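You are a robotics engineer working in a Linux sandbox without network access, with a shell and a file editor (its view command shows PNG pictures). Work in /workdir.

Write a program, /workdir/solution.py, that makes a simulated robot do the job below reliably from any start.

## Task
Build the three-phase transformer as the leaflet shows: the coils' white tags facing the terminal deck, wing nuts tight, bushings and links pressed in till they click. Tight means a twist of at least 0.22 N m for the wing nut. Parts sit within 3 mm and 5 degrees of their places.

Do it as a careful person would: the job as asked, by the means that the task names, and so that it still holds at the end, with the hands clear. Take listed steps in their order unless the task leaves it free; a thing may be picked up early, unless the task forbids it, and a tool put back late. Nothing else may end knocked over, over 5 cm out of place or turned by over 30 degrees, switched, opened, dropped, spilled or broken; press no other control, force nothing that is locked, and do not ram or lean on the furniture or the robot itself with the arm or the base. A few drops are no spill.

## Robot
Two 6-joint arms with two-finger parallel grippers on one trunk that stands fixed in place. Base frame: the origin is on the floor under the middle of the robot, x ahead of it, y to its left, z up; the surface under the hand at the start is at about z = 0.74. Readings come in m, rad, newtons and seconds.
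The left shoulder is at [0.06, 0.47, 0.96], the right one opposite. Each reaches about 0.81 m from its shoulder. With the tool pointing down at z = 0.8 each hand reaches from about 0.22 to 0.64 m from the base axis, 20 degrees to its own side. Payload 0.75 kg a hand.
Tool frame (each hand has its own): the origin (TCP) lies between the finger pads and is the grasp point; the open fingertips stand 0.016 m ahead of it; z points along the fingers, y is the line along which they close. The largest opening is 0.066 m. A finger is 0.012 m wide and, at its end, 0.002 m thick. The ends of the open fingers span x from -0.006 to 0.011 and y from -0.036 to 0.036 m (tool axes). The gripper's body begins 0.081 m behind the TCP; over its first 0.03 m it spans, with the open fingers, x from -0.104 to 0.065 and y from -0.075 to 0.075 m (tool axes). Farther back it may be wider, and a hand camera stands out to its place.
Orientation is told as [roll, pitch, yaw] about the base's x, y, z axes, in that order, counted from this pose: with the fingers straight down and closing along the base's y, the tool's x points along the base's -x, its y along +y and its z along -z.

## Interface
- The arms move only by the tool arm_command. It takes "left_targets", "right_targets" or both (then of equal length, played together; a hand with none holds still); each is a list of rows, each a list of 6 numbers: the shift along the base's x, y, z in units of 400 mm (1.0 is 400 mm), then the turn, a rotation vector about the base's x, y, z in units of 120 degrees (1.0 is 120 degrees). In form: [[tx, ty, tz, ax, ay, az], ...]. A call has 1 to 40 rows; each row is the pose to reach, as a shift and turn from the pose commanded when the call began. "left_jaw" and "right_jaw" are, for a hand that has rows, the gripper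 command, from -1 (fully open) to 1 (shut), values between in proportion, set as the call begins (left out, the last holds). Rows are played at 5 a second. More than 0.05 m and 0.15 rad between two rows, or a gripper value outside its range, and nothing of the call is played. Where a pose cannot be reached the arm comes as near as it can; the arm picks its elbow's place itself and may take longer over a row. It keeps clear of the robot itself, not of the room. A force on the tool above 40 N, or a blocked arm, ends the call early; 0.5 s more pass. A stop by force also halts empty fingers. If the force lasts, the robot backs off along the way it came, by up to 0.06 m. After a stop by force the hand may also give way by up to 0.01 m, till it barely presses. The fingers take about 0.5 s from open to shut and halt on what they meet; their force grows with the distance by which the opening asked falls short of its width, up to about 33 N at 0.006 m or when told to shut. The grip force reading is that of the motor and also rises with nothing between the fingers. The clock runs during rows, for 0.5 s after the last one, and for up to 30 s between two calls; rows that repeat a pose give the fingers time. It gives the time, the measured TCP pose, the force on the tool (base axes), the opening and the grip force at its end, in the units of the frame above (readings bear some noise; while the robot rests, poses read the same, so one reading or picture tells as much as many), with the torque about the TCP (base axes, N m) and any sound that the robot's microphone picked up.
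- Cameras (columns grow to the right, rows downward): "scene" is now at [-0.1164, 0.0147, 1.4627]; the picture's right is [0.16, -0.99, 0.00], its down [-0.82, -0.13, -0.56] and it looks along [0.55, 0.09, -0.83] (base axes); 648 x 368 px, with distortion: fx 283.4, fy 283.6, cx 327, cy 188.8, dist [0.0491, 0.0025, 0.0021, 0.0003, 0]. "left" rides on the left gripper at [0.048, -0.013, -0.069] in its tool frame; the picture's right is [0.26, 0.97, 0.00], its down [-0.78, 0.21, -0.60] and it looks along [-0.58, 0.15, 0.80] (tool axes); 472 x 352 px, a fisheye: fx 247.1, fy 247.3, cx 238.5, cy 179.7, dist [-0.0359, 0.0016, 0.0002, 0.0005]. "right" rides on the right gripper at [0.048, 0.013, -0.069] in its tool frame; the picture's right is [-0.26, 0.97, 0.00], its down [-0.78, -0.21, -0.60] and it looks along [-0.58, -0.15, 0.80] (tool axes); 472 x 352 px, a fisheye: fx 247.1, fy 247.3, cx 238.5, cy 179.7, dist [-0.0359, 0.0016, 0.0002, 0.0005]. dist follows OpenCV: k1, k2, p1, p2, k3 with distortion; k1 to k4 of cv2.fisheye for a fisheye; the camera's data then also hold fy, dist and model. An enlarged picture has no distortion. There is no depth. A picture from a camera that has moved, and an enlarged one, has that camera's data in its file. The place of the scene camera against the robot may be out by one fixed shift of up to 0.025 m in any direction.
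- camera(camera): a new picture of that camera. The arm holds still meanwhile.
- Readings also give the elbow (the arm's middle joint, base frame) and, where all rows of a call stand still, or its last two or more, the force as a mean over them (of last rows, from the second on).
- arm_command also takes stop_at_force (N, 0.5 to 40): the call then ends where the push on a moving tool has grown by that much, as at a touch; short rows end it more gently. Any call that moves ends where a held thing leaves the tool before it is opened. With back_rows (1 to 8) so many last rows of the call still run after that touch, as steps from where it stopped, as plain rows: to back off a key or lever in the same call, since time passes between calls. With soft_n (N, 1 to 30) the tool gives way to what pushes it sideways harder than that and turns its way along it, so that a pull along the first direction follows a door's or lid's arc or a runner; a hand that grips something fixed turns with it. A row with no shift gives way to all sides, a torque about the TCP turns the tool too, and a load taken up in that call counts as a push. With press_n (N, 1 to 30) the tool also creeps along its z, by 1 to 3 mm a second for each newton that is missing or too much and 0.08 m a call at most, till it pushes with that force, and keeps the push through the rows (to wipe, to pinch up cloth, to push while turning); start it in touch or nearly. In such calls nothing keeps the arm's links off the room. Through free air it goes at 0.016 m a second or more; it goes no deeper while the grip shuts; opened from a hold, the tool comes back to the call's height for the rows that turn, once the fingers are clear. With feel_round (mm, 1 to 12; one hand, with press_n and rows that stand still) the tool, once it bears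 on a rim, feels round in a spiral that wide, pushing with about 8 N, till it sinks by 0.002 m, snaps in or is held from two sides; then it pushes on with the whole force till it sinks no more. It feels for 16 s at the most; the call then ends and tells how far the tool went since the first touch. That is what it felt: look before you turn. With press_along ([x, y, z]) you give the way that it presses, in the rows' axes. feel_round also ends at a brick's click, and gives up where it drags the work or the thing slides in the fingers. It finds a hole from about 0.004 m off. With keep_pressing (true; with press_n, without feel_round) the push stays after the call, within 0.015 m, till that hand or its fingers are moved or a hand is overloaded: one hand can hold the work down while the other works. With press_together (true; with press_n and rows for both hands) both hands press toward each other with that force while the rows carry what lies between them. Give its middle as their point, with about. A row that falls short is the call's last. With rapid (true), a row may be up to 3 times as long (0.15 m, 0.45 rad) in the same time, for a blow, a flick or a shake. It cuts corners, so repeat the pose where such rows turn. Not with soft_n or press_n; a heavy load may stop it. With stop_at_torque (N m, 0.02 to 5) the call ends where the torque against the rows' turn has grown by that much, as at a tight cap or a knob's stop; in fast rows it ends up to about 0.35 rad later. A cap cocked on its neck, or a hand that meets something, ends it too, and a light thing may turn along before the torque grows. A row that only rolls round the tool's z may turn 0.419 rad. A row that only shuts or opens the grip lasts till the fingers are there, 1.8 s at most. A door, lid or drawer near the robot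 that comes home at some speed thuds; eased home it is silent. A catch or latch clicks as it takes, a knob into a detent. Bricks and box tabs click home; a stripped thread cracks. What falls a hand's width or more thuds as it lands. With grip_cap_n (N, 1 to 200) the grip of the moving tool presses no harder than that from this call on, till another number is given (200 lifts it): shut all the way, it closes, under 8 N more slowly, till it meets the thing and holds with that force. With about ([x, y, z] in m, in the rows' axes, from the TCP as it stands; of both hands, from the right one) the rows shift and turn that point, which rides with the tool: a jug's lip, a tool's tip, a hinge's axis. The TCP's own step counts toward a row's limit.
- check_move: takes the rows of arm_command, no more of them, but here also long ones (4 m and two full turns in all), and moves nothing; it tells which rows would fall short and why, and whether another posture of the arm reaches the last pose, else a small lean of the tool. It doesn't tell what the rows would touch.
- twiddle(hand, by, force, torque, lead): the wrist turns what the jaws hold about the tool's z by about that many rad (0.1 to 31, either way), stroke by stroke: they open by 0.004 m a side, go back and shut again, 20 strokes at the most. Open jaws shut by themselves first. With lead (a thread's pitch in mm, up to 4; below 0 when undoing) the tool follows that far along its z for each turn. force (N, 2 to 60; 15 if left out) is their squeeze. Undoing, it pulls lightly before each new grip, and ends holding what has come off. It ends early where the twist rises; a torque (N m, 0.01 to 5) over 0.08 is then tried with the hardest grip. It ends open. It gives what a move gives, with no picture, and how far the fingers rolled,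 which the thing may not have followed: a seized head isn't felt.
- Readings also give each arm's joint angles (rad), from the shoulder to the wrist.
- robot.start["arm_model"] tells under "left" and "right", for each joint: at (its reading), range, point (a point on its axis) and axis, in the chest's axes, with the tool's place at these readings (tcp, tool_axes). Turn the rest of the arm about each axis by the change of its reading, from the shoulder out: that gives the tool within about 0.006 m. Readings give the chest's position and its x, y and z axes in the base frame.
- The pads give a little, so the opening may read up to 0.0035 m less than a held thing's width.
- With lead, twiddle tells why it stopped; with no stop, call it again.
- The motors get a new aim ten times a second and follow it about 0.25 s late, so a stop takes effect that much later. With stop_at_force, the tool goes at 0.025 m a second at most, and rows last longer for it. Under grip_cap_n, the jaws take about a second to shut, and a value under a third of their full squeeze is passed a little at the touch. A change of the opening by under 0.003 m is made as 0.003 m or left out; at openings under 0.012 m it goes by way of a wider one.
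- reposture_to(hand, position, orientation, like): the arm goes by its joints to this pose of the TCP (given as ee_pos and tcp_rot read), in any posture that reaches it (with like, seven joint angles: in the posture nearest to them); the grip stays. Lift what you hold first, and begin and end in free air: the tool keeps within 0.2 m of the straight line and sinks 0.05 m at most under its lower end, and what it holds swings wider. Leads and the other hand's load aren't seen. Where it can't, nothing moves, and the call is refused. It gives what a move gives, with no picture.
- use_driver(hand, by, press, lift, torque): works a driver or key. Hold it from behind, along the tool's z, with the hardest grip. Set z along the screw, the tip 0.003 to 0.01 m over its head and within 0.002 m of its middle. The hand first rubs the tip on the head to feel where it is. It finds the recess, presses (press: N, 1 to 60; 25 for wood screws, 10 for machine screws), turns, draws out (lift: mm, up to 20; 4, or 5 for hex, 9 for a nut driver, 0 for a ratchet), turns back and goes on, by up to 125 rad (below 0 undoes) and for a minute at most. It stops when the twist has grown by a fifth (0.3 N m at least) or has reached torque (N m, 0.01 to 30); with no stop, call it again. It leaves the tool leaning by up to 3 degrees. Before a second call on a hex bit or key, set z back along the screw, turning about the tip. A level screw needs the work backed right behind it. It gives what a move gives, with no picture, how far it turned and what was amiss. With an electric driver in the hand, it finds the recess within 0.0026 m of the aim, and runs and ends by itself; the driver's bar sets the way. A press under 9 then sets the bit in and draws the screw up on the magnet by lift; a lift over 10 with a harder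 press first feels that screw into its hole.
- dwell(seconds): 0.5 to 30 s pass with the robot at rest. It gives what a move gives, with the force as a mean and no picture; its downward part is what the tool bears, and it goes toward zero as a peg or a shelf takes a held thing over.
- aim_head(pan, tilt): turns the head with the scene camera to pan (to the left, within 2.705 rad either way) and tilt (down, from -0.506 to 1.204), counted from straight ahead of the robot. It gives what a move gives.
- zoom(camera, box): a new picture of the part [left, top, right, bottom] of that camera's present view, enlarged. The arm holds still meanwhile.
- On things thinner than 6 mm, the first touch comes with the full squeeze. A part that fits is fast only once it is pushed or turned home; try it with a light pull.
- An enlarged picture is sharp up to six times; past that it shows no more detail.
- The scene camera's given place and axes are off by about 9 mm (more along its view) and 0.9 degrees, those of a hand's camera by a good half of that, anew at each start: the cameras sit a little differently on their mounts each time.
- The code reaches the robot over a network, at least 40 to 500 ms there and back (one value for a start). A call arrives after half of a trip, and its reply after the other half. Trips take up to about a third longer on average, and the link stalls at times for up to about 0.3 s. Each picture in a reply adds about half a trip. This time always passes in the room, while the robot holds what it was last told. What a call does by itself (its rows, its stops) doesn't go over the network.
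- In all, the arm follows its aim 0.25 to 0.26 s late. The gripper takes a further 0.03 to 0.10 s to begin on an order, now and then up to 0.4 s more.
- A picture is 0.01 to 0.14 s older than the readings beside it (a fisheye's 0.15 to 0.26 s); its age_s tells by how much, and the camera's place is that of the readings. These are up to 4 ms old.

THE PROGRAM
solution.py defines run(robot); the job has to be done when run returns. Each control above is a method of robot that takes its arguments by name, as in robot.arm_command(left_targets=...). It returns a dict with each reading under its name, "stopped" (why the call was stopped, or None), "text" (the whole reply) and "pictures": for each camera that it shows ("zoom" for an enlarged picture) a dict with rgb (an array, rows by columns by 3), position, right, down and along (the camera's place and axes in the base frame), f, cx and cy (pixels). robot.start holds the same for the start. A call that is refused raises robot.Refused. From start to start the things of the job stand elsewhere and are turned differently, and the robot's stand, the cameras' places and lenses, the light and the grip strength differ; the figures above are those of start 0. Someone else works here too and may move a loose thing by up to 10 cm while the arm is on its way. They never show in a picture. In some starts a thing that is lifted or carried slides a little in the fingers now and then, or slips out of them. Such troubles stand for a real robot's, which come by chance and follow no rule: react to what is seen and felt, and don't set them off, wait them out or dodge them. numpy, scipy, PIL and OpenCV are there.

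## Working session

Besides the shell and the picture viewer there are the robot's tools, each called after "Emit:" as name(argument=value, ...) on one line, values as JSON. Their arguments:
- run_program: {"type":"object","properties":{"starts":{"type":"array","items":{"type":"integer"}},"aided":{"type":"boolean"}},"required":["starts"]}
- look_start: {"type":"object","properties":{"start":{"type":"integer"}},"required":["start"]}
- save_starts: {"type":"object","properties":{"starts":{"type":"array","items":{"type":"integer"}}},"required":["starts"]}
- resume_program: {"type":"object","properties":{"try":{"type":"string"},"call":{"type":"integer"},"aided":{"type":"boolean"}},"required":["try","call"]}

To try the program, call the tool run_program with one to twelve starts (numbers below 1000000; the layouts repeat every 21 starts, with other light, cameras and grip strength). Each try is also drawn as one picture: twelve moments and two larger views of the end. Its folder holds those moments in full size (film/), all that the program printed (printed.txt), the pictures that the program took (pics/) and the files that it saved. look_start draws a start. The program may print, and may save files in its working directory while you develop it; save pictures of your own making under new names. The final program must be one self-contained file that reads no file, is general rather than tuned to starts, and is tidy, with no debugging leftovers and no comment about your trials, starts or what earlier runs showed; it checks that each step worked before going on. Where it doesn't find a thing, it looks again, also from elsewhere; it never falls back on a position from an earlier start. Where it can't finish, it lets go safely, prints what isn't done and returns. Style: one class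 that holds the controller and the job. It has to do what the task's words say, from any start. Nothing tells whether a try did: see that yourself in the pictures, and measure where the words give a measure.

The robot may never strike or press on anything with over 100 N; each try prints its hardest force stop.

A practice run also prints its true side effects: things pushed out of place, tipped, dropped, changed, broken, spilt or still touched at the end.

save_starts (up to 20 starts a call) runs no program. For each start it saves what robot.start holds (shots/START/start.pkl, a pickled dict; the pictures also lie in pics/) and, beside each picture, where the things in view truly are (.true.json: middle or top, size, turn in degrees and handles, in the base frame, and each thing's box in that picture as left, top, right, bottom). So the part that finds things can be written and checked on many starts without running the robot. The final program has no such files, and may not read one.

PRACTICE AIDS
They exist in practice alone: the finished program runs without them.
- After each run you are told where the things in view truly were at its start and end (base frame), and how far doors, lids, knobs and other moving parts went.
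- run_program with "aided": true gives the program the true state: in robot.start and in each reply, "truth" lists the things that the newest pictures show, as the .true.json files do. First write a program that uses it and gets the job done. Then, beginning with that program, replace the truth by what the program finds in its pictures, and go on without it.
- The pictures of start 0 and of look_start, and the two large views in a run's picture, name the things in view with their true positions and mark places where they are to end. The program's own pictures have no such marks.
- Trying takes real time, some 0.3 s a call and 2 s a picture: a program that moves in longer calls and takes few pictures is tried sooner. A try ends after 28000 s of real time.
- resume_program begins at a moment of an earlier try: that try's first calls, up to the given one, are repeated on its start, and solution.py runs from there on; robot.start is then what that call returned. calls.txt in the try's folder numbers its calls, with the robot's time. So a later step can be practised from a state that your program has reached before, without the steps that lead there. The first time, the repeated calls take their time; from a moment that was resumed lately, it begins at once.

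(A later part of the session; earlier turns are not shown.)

```bash
cd /workdir; cat runs/009_start0/printed.txt | cut -c1-170 | head -60;  cat runs/009_start6/printed.txt | cut -c1-170 | head -30
```

```text
[5 12s] base [578.69 -73.8  740.  ] 0.8570379213964062
[9 17s] lens 0.9907310958756634 [ 0.25  5.88 -5.99]
[13 21s] lens 0.9433856603183605 [ 0.58  0.41 -0.33]
[20 36s] cal True 3 [-0.01  0.42 -0.23  1.04 -0.19 -6.53] [568.62 -85.84 740.  ] [ 0.    0.   -0.22]
[32 66s] cal True 5 [-0.3   0.74 -0.59 -0.66  2.4  -1.53] [567.33 -85.53 740.  ] [ 0.    0.   -0.73]
[33 72s] resid [0.69 0.93 0.67 8.36 4.33 3.33] [ 1.32  1.85  1.56 13.68  8.12  7.45]
[33 72s] checkpoint calibrated
[38 86s] l bend 0.59  -1.0 -0.7 -2.5 r  7 |  -1.0 -1.3  3.4 r  6 |  -0.6  0.3 -1.0 r  7 |   1.0  0.2 -0.3 r  4
[41 89s] l bend 0.60  -0.3  0.3 -4.9 r  4 |  -0.4  0.3  2.0 r  8 |  -0.1 -0.1  0.8 r  9 |   0.3 -0.2  1.0 r 11
[44 92s] l bend 0.57  -0.1 -2.7 -0.5 r 11 |  -2.1 -1.1 -2.3 r  4 |  -1.0 -1.2  2.1 r  8 |  -1.5  0.1 -4.4 r  2
[49 98s] l bend 0.72  -0.7 -1.1 -1.3 r  5 |  -2.0  0.7 -1.2 r 10 |   1.1 -2.8  4.2 r 10 |  -1.1 -0.1 -1.6 r  6
[52 102s] l bend 0.72  -2.6 -1.9 -2.5 r  6 |  -0.6 -0.5 -0.8 r  4 |  -0.5 -0.5 -0.3 r  4 |  -0.5 -0.0  1.0 r  5
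[55 105s] l bend 0.71  -0.0 -2.0  0.5 r  5 |  -0.0  0.3  0.3 r  5 |   0.8 -0.7  1.0 r  5 |  -0.1  0.6 -0.8 r  9
[60 112s] l bend 0.69   0.6  0.8 -2.3 r  7 |   0.4  0.1  0.3 r  7 |  -0.5 -0.0  0.4 r  8 |  -0.0 -0.8  0.7 r 11
[63 115s] l bend 0.71  -0.3  0.8  3.7 r 11 |  -0.1 -0.5 -1.0 r  4 |  -0.9  0.1 -1.2 r  6 |   0.0 -0.5  1.6 r  7
[66 119s] l bend 0.73  -2.5  2.6  4.3 r  7 |  -0.3 -0.4 -1.7 r  5 |  -0.2  0.0  0.5 r  8 |  -0.4  0.0  1.0 r 10
[71 125s] l bend 0.96  -0.0  0.3  0.5 r  3 |   0.2 -0.6  1.7 r  8 |   0.0 -0.1 -0.7 r  4 |  -0.6  0.3 -1.7 r  9
[74 128s] l bend 0.95   0.8 -2.2 -0.9 r  9 |  -0.0 -0.6 -1.4 r 12 |  -0.1 -0.3  0.4 r 10 |  -0.1 -0.2  0.3 r 10
[77 132s] l bend 0.95   0.8  1.2 -2.1 r 10 |   1.6  0.6  1.3 r  4 |   0.9  1.7 -0.5 r  3 |   0.8  0.8 -0.7 r  3
[82 140s] l bend 0.43  -0.9 -1.0  3.7 r  5 |  -1.0  0.4 -3.9 r  8 |  -0.0 -0.4  3.8 r  7 |  -0.5  0.5 -4.1 r  4
[84 143s] l bend 0.46  -4.9  0.6 -2.7 r  4 |   0.1 -0.7  3.1 r 14 |   0.2 -0.2  0.3 r 12 |   0.2 -0.2  0.3 r 12
[87 146s] l bend 0.44   2.2 -1.4  3.9 r 12 |   0.5  0.6  0.8 r  4 |   1.6  0.4 -1.3 r  4 |   0.4  1.4  2.3 r  4
[92 152s] l bend 0.42   1.3 -0.1 -1.8 r  6 |  -0.3  1.1 -3.1 r  7 |   1.4 -0.1  2.3 r  7 |   1.3  0.7  0.1 r 10
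[95 156s] l bend 0.42   1.6 -0.5 -0.6 r 10 |  -0.3  1.1 -0.7 r 10 |   3.1 -1.6  1.7 r 13 |   0.2  0.0  0.3 r  3
[98 159s] l bend 0.43  -2.0 -2.5  1.5 r  3 |  -1.0  1.0 -4.7 r 14 |   0.2  0.5  5.2 r  8 |   1.3  0.2  2.0 r  8
[103 166s] l bend 0.69  -0.7 -1.8  2.7 r  5 |  -1.3 -0.6 -1.6 r  8 |  -0.7 -1.1 -0.5 r 10 |  -0.2 -0.2  0.5 r  6
[106 170s] l bend 0.69   0.1 -1.3 -2.2 r  6 |   0.1 -0.1 -1.3 r  3 |   0.2  0.6 -1.3 r  5 |   0.9 -0.7  2.6 r  6
[109 173s] l bend 0.70  -1.9  0.3  4.5 r  6 |  -1.9 -0.8 -1.2 r  5 |  -1.1 -0.1 -4.3 r  3 |  -0.9 -0.5 -2.8 r  2
[116 195s] r bend 1.05  -0.7  0.5 -0.2 r  6 |  -0.7  0.8  1.4 r  6 |  -1.0  0.7  1.2 r  6 |  -0.8  0.8  1.2 r  6
[119 198s] r bend 1.06   0.4 -3.7  2.0 r  6 |   0.8 -0.6  1.5 r  6 |  -0.7  0.2 -0.3 r  8 |   0.7  0.6  0.7 r  7
[122 202s] r bend 1.05  -0.5  0.8  0.6 r  7 |  -0.2 -0.3 -0.5 r  4 |   0.5 -0.1 -0.9 r  3 |  -1.0 -0.8 -1.8 r  5
[127 208s] r bend 0.74  -0.9  0.5 -0.3 r  4 |  -0.1  0.7  1.6 r  7 |  -1.0 -0.6 -1.1 r  5 |   1.1  0.0  1.3 r  7
[130 211s] r bend 0.70   2.8  2.4  2.9 r  7 |   0.3  0.6 -0.6 r 13 |  -1.4 -0.9 -3.6 r 22 |   0.2  1.5 -0.2 r  8
[131 212s] r bend 0.69   1.8  1.6 -3.0 r  8 |   0.0 -0.0 -0.0 r  8 |   0.0 -0.0 -0.0 r  8 |   0.0 -0.0 -0.0 r  8
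[136 220s] r bend 1.32   0.5  0.1 -2.4 r  8 |  -0.2 -0.4 -0.5 r 11 |   0.5  0.2  1.2 r  7 |   0.0  1.9  1.7 r 13
[139 224s] r bend 1.32  -1.1 -0.1 -0.4 r 13 |   0.7  0.3  2.3 r 12 |   0.3  0.6  1.8 r 11 |  -0.4  0.0  0.2 r  9
[142 227s] r bend 1.32   0.1  0.7  2.8 r  9 |  -0.4  0.4  1.5 r  9 |  -0.3  1.5  2.1 r 11 |  -0.4  0.5  1.1 r 12
[147 234s] r bend 1.07  -1.1  0.3 -0.3 r  5 |  -0.8  1.5  1.7 r  8 |  -0.2  0.4  0.7 r  6 |  -0.4  0.3  0.0 r  5
[150 237s] r bend 1.07   2.1  1.0  0.9 r  5 |   0.7 -1.3 -1.5 r 12 |   1.4 -0.7  0.4 r  8 |   0.1 -0.7 -0.8 r  9
[153 240s] r bend 1.06   0.8  0.1 -0.2 r  9 |   0.6 -0.2 -0.5 r  9 |   0.5 -0.3 -0.5 r  9 |   0.3 -0.4 -0.7 r 10
[158 246s] r bend 0.92   0.4 -1.1 -1.5 r  5 |   0.9 -0.6  0.9 r  5 |   0.0 -1.5 -1.3 r  6 |   0.8 -0.8 -0.2 r  3
[161 250s] r bend 0.93   0.2 -0.6 -1.9 r  3 |   0.3 -0.5 -1.1 r  4 |   0.5 -0.4 -0.5 r  4 |   0.6 -0.3  0.7 r  5
[164 253s] r bend 0.93  -0.4 -0.3 -2.3 r  5 |   0.7 -0.2  1.2 r 10 |   0.5 -0.2 -1.8 r  6 |  -0.8 -1.5 -3.8 r  8
[169 261s] r bend 1.29   0.5  0.0 -3.0 r  6 |  -1.3  0.6  0.9 r  7 |   1.2 -0.4  1.4 r  3 |   0.0 -0.3 -1.8 r  5
[172 264s] r bend 1.30   0.2 -3.3  1.5 r  5 |   2.1 -0.3  2.5 r  7 |   0.2 -1.9 -1.9 r 13 |   0.7 -1.9 -0.9 r 11
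[175 268s] r bend 1.29   2.5  0.2 -0.8 r 11 |  -0.3 -0.8 -0.8 r 11 |   0.2 -0.3  0.2 r  7 |   0.3 -0.3  0.0 r  7
[180 274s] r bend 1.01   0.0 -0.3  0.2 r  5 |   0.3  0.0  2.2 r  3 |   0.2 -0.1  1.1 r  5 |  -0.0 -0.1  0.3 r  6
[183 277s] r bend 1.01   2.0 -4.0 -0.1 r  6 |  -0.9  0.2 -0.1 r  7 |  -0.8  0.2 -0.4 r  9 |  -0.9  0.2 -0.7 r 10
[186 281s] r bend 1.02  -1.3 -1.9  0.5 r 10 |  -0.7 -1.3  0.1 r 10 |   1.5 -0.3  1.0 r  8 |  -0.2 -0.1 -2.0 r 16
[187 287s] real 172
[5 12s] base [573.45  42.18 740.  ] 0.8619434045309483
[9 17s] lens 0.9706996197482556 [-1.47  1.9  -0.52]
[13 20s] lens 0.9657941794067149 [-0.84  3.71 -8.43]
[24 43s] cal True 5 [-0.01  0.4  -0.02 -1.06 -2.55 -1.82] [580.    21.42 740.  ] [0.   0.   0.19]
[36 74s] cal True 5 [ 0.26  0.72 -0.51 -1.09 -2.14  0.67] [579.51  21.34 740.  ] [0.   0.   0.04]
[37 81s] resid [0.79 0.95 0.97 2.65 2.33 2.54] [1.15 1.78 2.24 3.97 8.27 5.65]
[37 81s] checkpoint calibrated
[43 95s] l bend 0.52  -1.7 -2.3  1.1 r  4 |  -2.0  0.9 -0.7 r  7 |   0.4 -0.5 -0.1 r  3 |   1.0  0.3 -0.5 r  4
[46 98s] l bend 0.52   1.7  2.9  1.4 r  4 |   0.9  0.9 -1.9 r  5 |  -0.3  1.8 -0.9 r  9 |   1.0  0.2  0.9 r 12
[49 101s] l bend 0.52  -0.4 -2.3 -0.3 r 12 |  -0.8 -1.7 -1.1 r  8 |  -0.7 -1.0  0.7 r  6 |  -0.7 -1.5  1.1 r  7
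[54 109s] l bend 1.25  -1.4 -0.0  0.5 r  1 |  -0.3 -0.7  1.0 r  2 |  -1.1  0.7 -2.3 r  7 |  -0.4 -0.0 -0.5 r  6
[57 112s] l bend 1.25  -1.4 -0.6  0.4 r  6 |  -1.1 -1.1  1.4 r  7 |  -1.2 -1.2  1.2 r  2 |  -0.3 -1.6  1.4 r  5
[60 116s] l bend 1.25   1.8 -1.8  4.1 r  5 |   0.1 -0.6 -0.7 r  8 |  -0.6  0.2 -0.9 r 11 |   0.3 -0.5  1.9 r  7
[65 122s] l bend 1.25  -0.3  0.0  0.0 r  5 |   0.1 -0.1 -0.7 r  8 |   0.2  1.0 -1.5 r 11 |   1.8 -0.2  2.4 r  7
[68 126s] l bend 1.25  -0.0 -1.1  2.8 r  7 |  -0.4 -0.1 -2.7 r 11 |  -0.9 -0.7  0.1 r  5 |   0.4 -0.0  1.3 r  6
[71 129s] l bend 1.25  -1.6 -0.4  1.0 r  6 |  -0.6  0.0 -1.4 r  7 |   1.0 -1.2  2.3 r  2 |   0.0  0.6 -1.1 r  7
[76 135s] l bend 0.68   1.3  0.1  0.3 r  6 |   0.3  0.2 -0.3 r  6 |   0.3  0.2 -0.2 r  6 |   0.3  0.3  0.1 r  6
[79 138s] l bend 0.68   1.9  0.8 -0.5 r  6 |   1.4  0.2 -0.1 r  5 |   1.3  0.2 -0.0 r  5 |   1.3  0.2  0.1 r  5
[82 141s] l bend 0.66   4.2  4.1  3.7 r  5 |   1.2  0.7 -3.7 r 18 |   1.9  0.3  3.4 r 12 |   1.0  0.2  2.1 r  9
[87 148s] l bend 0.55  -0.6 -1.1 -6.3 r  3 |  -0.4  0.2  3.2 r  7 |   1.0 -0.5  3.4 r  7 |   0.9  1.2  0.1 r  4
[90 151s] l bend 0.56  -1.7  1.9  0.9 r  4 |   0.5  0.6 -0.2 r  3 |   2.6 -0.4  2.6 r 14 |   0.2  1.9 -2.0 r  9
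[93 155s] l bend 0.54   1.6 -0.5 -3.3 r  9 |  -0.2  0.5 -1.2 r  9 |   0.0  0.6  0.2 r  8 |   0.7  0.3 -1.3 r 10
[98 161s] l bend 0.72  -1.6 -2.2 -0.2 r  6 |  -0.7 -0.1 -1.5 r  6 |   1.0  0.4  0.9 r  9 |  -0.7  0.7 -0.2 r  8
[101 164s] l bend 0.74  -1.2  3.9  2.5 r  8 |  -0.0  0.1 -1.2 r  7 |   0.8 -0.9  1.5 r  3 |  -0.9  0.6 -2.1 r 10
[104 167s] l bend 0.70   0.3 -3.8 -2.0 r 10 |  -1.8 -1.4 -1.0 r 17 |  -1.2 -1.1 -0.4 r 11 |  -0.7 -1.5  3.3 r 14
[109 173s] l bend 0.67   1.2 -0.2 -0.6 r  2 |   0.6 -0.2 -1.5 r  7 |  -0.4  0.9 -2.6 r  8 |   0.4  0.0  1.5 r  5
[112 176s] l bend 0.65   4.0 -2.6  0.2 r  5 |   1.2  0.1 -1.3 r 12 |   0.2  0.9  0.5 r 12 |   1.3  0.2  0.0 r 12
[115 179s] l bend 0.60   3.1  0.3  4.0 r 12 |   2.9  0.9  2.9 r 15 |   1.7  2.0 -0.8 r 23 |   2.2  1.0 -0.6 r  2
[121 199s] r bend 0.65  -1.1  1.0  1.0 r  9 |  -1.0  1.1  2.1 r  5 |  -2.7 -0.5 -6.1 r 10 |  -0.5  0.1 -0.8 r  6
[124 202s] r bend 0.64   0.8  1.2  1.8 r  6 |   0.9  0.1  4.7 r  3 |   0.7 -0.1  2.1 r  2 |   0.1  0.3  1.5 r  4
```

```bash
cd /workdir && wc -l src/* tools/*.py exp/*
```

```text
    3 src/consts.py
  275 src/control.py
   10 src/head.py
  129 src/kin.py
  107 src/models.py
  152 src/shapes.py
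  187 src/vision.py
   39 tools/ba0.py
   52 tools/dev.py
   25 tools/err1.py
    7 tools/err2.py
   23 tools/err3.py
   23 tools/err3b.py
   17 tools/err4.py
   26 tools/fit1.py
   13 tools/fit2.py
   20 tools/fit3.py
   38 tools/fit4.py
   23 tools/fit5.py
   24 tools/fr1.py
   35 tools/fr2.py
   18 tools/fr3.py
   11 tools/fr4.py
   25 tools/fr5.py
   28 tools/lib.py
   33 tools/mini.py
   12 tools/mont.py
   73 tools/pm.py
   10 tools/sm.py
   15 tools/zm.py
   36 exp/e1.py
 1489 total
```

```bash
cd /workdir && cat src/head.py src/kin.py src/shapes.py src/consts.py
```

```text
from functools import cache
from itertools import product
from types import SimpleNamespace

import cv2
import numpy as np
from scipy.optimize import least_squares
from scipy.spatial import ConvexHull
from scipy.spatial.transform import Rotation

# ---------------------------------------------------------------- frames

X, Y, Z = np.eye(3)
DOWN = np.diag([-1.0, 1.0, -1.0])


def turn(vector):
    return Rotation.from_rotvec(vector).as_matrix()


def turn_of(matrix):
    return Rotation.from_matrix(matrix[:3, :3]).as_rotvec()


def spin(axis, angle):
    c, s = np.cos(angle), np.sin(angle)
    i, j = (axis + 1) % 3, (axis + 2) % 3
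    m = np.eye(3)
    m[i, i], m[i, j], m[j, i], m[j, j] = c, -s, s, c
    return m


def pose(position=(0, 0, 0), rotation=None):
    m = np.eye(4)
    m[:3, 3] = position
    if rotation is not None:
        m[:3, :3] = rotation
    return m


def inverse(m):
    return pose(-m[:3, :3].T @ m[:3, 3], m[:3, :3].T)


def apply(m, points):
    return np.asarray(points) @ m[:3, :3].T + m[:3, 3]


def unit(v):
    return v / np.maximum(np.linalg.norm(v, axis=-1, keepdims=True), 1e-12)


def wrap(angle):
    return (angle + np.pi) % (2 * np.pi) - np.pi


def aimed(yaw, tilt):
    """Tool axes for fingers that lean by tilt from straight down toward the heading yaw."""
    return spin(2, yaw) @ spin(1, -tilt) @ DOWN


# ---------------------------------------------------------------- arms

SIDE = {"left": -1.0, "right": 1.0}
SHOULDER = {"left": np.array([0.06, 0.47, 0.96]), "right": np.array([0.06, -0.47, 0.96])}
UPPER, ELBOW_SET, FOREARM, HAND = 0.30585, 0.19595, 0.3, 0.1997
LOW = np.array([-3.054, -1.815, 0.035, -3.054, -1.833, -3.054])
HIGH = np.array([3.054, 1.222, 3.107, 3.054, 2.199, 3.054])
STIFFNESS = np.array([43.0, 265.0, 227.0, 78.0, 37.0, 10.4])
PLAY = np.array([1.0, 3.9, 0.6, 2.5, 2.5, 3.5]) * 1e-3
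RUB = np.array([0.0, 0.5, 0.7, 0.0, 0.0, 0.0])


def chain(hand, q):
    """Tool pose, and a point and the direction of each joint's axis."""
    s, start = SIDE[hand], SHOULDER[hand]
    r1 = spin(2, s * q[0])
    elbow = start + r1 @ spin(1, q[1] + ELBOW_SET) @ Z * UPPER
    r3 = r1 @ spin(1, q[1] + q[2])
    wrist = elbow + r3[:, 2] * FOREARM
    r4 = r3 @ spin(2, s * q[3])
    r6 = r4 @ spin(1, q[4]) @ spin(2, s * q[5])
    points = np.array([start, start, elbow, wrist, wrist, wrist])
    axes = np.array([s * Z, r1[:, 1], r1[:, 1], s * r3[:, 2], r4[:, 1], s * r6[:, 2]])
    return pose(wrist + r6[:, 2] * HAND, r6), points, axes


def solve_arm(hand, tool):
    """Joint angles with the elbow up and the wrist bent forward; None beyond reach."""
    s = SIDE[hand]
    v = tool[:3, 3] - tool[:3, 2] * HAND - SHOULDER[hand]
    bend = (far ** 2 - UPPER ** 2 - FOREARM ** 2) / (2 * UPPER * FOREARM)
    if abs(bend) >= 1:
        return None
    bend = np.arccos(bend)
    heading = np.arctan2(v[1], v[0])
    lean = np.arccos(v[2] / far) - np.arctan2(FOREARM * np.sin(bend), UPPER + FOREARM * np.cos(bend))
    m = (spin(2, heading) @ spin(1, lean + bend)).T @ tool[:3, :3]
    return np.array([s * heading, lean - ELBOW_SET, bend + ELBOW_SET, s * np.arctan2(m[1, 2], m[0, 2]),
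                     np.arccos(np.clip(m[2, 2], -1, 1)), s * np.arctan2(m[2, 1], -m[2, 0])])


def jacobian(hand, q, point=None):
    tool, points, axes = chain(hand, q)
    return np.vstack([np.cross(axes, (tool[:3, 3] if point is None else point) - points).T, axes.T])


def droop(hand, q, load=0.0):
    """How far the weight of the arm and its load bends each soft joint, and the play that friction leaves it."""
    tool, points, axes = chain(hand, q)
    weights = [(points[2], 2, 14.0), (points[3] + 0.08 * tool[:3, 2], 6, 5.0), (tool[:3, 3], 6, load)]
    bent = sum((np.cross(at - points, -weight * Z) * axes).sum(1) * (np.arange(6) < bearers)
               for at, bearers, weight in weights) / STIFFNESS
    return bent, PLAY + RUB * np.abs(bent)


def comfort(hand, tool, slack=0.0):
    """Joint angles for a pose and how awkward they are; (None, inf) too near a limit or a singular posture."""
    q = solve_arm(hand, tool)
    if q is None:
        return None, np.inf
    bend, room = q[2] - ELBOW_SET, min((q - LOW).min(), (HIGH - q).min())
    if bend < 0.24 - slack or q[4] < 0.25 - slack or room < 0.15 - slack:
        return None, np.inf
    return q, 3 * max(0.6 - bend, 0) + 2 * max(0.5 - q[4], 0) + 2 * max(0.4 - room, 0) + 0.1 * q[3] ** 2


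def between(first, last, share):
    """The pose that share of the way from first to last."""
    return pose(first[:3, 3] + share * (last - first)[:3, 3],
                turn(share * turn_of(last[:3, :3] @ first[:3, :3].T)) @ first[:3, :3])


def joint_steps(hand, first, last, stride=0.028, swing=0.11):
    """Joint angles on the straight way between two postures, so close that the tool makes short steps."""
    rates = [jacobian(hand, first + share * (last - first)) @ (last - first) for share in (0, 0.25, 0.5, 0.75, 1)]
    count = int(max(max(np.linalg.norm(r[:3]) / stride, np.linalg.norm(r[3:]) / swing) for r in rates)) + 1
    return [first + (last - first) * (i + 1) / count for i in range(count)]
# ---------------------------------------------------------------- shapes
# A shape holds convex solids (for sight lines and clearances) and points along its edges,
# each with the two faces that meet there (for matching pictures). Sizes are given in mm.

MM = 0.001
PAINTS = ["grey", "steel", "white", "brown", "maroon", "blue", "brass", "tan", "copper", "yellow", "green", "red",
          "dark"]


def edge_rows(a, b, normals, into, paints, sharp, step):
    """Rows of point, tangent, two normals, the way into the first face, two paints and sharpness."""
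    a, b = np.atleast_2d(a), np.atleast_2d(b)
    count = max(1, int(round(np.linalg.norm(b[0] - a[0]) / step)))
    rest = np.column_stack([unit(b - a), np.atleast_2d(normals[0]), np.atleast_2d(normals[1]), np.atleast_2d(into),
                            np.tile([PAINTS.index(paints[0]), PAINTS.index(paints[1]), sharp], (len(a), 1))])
    return np.vstack([np.column_stack([(a + (b - a) * (i + 0.5) / count) * MM, rest]) for i in range(count)])


def hull(corners, paint, step=3.0, sharp=False, seen=True):
    corners = np.asarray(corners, float)
    outer = ConvexHull(corners)
    rows = [np.zeros((0, 18))]
    for i, (face, beside) in enumerate(zip(outer.simplices, outer.neighbors) if seen else ()):
        for k, j in enumerate(beside):
            first, second = outer.equations[i, :3], outer.equations[j, :3]
            if j > i and first @ second < 0.9995:
                a, b = corners[np.delete(face, k)]
                into = np.cross(first, unit(b - a))
                into *= np.sign(into @ (corners[face[k]] - a))
                rows.append(edge_rows(a, b, (first, second), into, (paint, paint), sharp and first @ second < 0.5, step))
    return SimpleNamespace(edges=np.vstack(rows), solids=[corners[outer.vertices] * MM])


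def box(xs, ys, zs, paint, bevel=0.0, **options):
    low, high = np.array([xs, ys, zs], float).T
    signs = np.array(list(product((-1, 1), repeat=3)))
    corners = [(low + high) / 2 + signs * ((high - low) / 2 - bevel * (1 - axis)) for axis in np.eye(3)]
    return hull(np.unique(np.vstack(corners), axis=0), paint, **options)


def lathe(profile, at=(0, 0), step=3.0, solids=(), creases=()):
    """A turned shape. The profile lists (radius, height, paint of the face that follows), outside going up.

    Solids are (bore, [(radius, height), ...]) for each convex stretch.
    """
    sides = 48 if max(p[0] for p in profile) > 8 else 24
    angle = np.arange(sides) * 2 * np.pi / sides
    half = np.pi / sides
    centre = np.array([*at, 0.0])

    def around(radial, axial, phase):
        return np.column_stack([radial * np.cos(angle + phase), radial * np.sin(angle + phase), np.full(sides, axial)])

    rz = np.array([p[:2] for p in profile], float)
    ways = unit(np.diff(rz, axis=0))
    rows = []
    for i, (dr, dz) in enumerate(ways):
        paint = profile[i][2]
        if abs(dz) > 0.2:
            rows.append(edge_rows(around(*rz[i], 0) + centre, around(*rz[i + 1], 0) + centre,
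                                  (around(dz, -dr, half), around(dz, -dr, -half)), around(1, 0, np.pi / 2),
                                  (paint, paint), False, step))
        if i:
            (pr, pz), before = ways[i - 1], profile[i - 1][2]
            marked = before != paint or i in creases
            if marked or pr * dz - pz * dr > 0.01:
                ring, along = around(*rz[i], half) + centre, around(0.01, 0, half + np.pi / 2)
                every = max(1, int(step / (2 * half * rz[i, 0])))
                rows.append(edge_rows(ring - along, ring + along, (around(dz, -dr, half), around(pz, -pr, half)),
                                      around(dr, dz, half), (paint, before), marked, step)[::every])
    blocks = []
    for bore, outline in solids:
        rings = np.array([around(r, z, 0)[::sides // 12] + centre for r, z in outline])
        if bore:
            inner = np.array([around(bore * 1.04, z, 0)[::sides // 12] + centre for z in (outline[0][1], outline[-1][1])])
            both = np.concatenate([rings, inner])
            blocks += [both[:, [k - 1, k]].reshape(-1, 3) * MM for k in range(12)]
        else:
            blocks.append(rings.reshape(-1, 3) * MM)
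    return SimpleNamespace(edges=np.vstack(rows), solids=blocks)


def rod(radius, zs, paint, at=(0, 0), bevel=0.0, step=3.0):
    top = [(radius, zs[1] - bevel), (radius - bevel, zs[1])] if bevel else [(radius, zs[1])]
    outline = [(radius, zs[0])] + top
    return lathe([(r, z, paint) for r, z in [(0, zs[0])] + outline + [(0, zs[1])]], at, step, [(0, outline)])


def shape(*pieces):
    solids = [s for p in pieces for s in p.solids]
    planes = [np.unique(ConvexHull(s).equations.round(7), axis=0) for s in solids]
    most = max(map(len, planes))
    middles = np.array([(s.min(0) + s.max(0)) / 2 for s in solids])
    corners = np.vstack(solids)
    return SimpleNamespace(
        edges=np.vstack([p.edges for p in pieces]), solids=solids, corners=corners, middles=middles,
        planes=np.array([np.vstack([p] + [p[:1]] * (most - len(p))) for p in planes]),
        radii=np.array([np.linalg.norm(s - m, axis=1).max() for s, m in zip(solids, middles)]),
        halves=np.array([np.ptp(s, axis=0) / 2 for s in solids]),
        middle=(corners.min(0) + corners.max(0)) / 2, reach=np.linalg.norm(np.ptp(corners, axis=0)) / 2)


def hidden(eye, points, body, where, grow):
    """Which points lie behind the body, grown by that much, as seen from the eye."""
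    back = inverse(where)
    eye, points = apply(back, eye), apply(back, points)
    rays = points - eye
    length = np.linalg.norm(rays, axis=1)
    to_middle = body.middles - eye
    ahead = np.clip(rays @ to_middle.T / length[:, None], 0, length[:, None])
    off = (to_middle ** 2).sum(1) - 2 * ahead * (rays @ to_middle.T) / length[:, None] + ahead ** 2
    ray, solid = np.nonzero(off < (body.radii + max(grow, 0)) ** 2)
    planes = body.planes[solid]
    height = planes[:, :, :3] @ eye + planes[:, :, 3] - grow
    rate = np.einsum("nkc,nc->nk", planes[:, :, :3], rays[ray])
    cross = -height / np.where(np.abs(rate) < 1e-12, 1e-12, rate)
    enter = np.where(rate < -1e-12, cross, 0).max(1, initial=0)
    leave = np.where(rate >= -1e-12, cross, 1).min(1, initial=1)
    result = np.zeros(len(points), bool)
    result[ray[(enter < leave) & (enter < 1 - (0.0006 + 3 * max(grow, 0)) / length[ray])]] = True
    return result


def skin(solids, spacing):
    """Points about that far apart all over the solids' faces."""
    points = []
    for solid in solids:
        for corners in solid[ConvexHull(solid).simplices]:
            count = int(np.linalg.norm(corners - np.roll(corners, 1, 0), axis=1).max() / spacing * 2) + 1
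            shares = np.array([(i, j, count - i - j) for i in range(count + 1) for j in range(count + 1 - i)])
            points.append(shares @ corners / count)
    points = np.vstack(list(solids) + points)
    first = np.unique(np.floor(points / spacing).astype(int), axis=0, return_index=True)[1]
    return points[np.union1d(first, np.arange(sum(map(len, solids))))]


def clearance(points, margins, things, limit=0.012):
    """The least room, up to limit, between points with their margins and the table or these placed shapes."""
    least = min(limit, (points[:, 2] - TABLE - margins).min())
    low, high = points.min(0), points.max(0)
    for body, where in things:
        middle, span = apply(where, body.middle), body.reach + limit + margins.max()
        if np.linalg.norm(middle - np.clip(middle, low, high)) > span:
            continue
        close = ((points - middle) ** 2).sum(1) < span ** 2
        local, spare = apply(inverse(where), points[close]), margins[close]
        boxed = np.abs(local[:, None] - body.middles) - body.halves < (limit + spare)[:, None, None]
        point, solid = np.nonzero(boxed.all(2))
        planes = body.planes[solid]
        gaps = (np.einsum("nkc,nc->nk", planes[:, :, :3], local[point]) + planes[:, :, 3]).max(1) - spare[point]
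        least = gaps.min(initial=least)
    return least

ROW_UNITS = np.array([0.4] * 3 + [np.radians(120)] * 3)
WEIGHTS = {}
```

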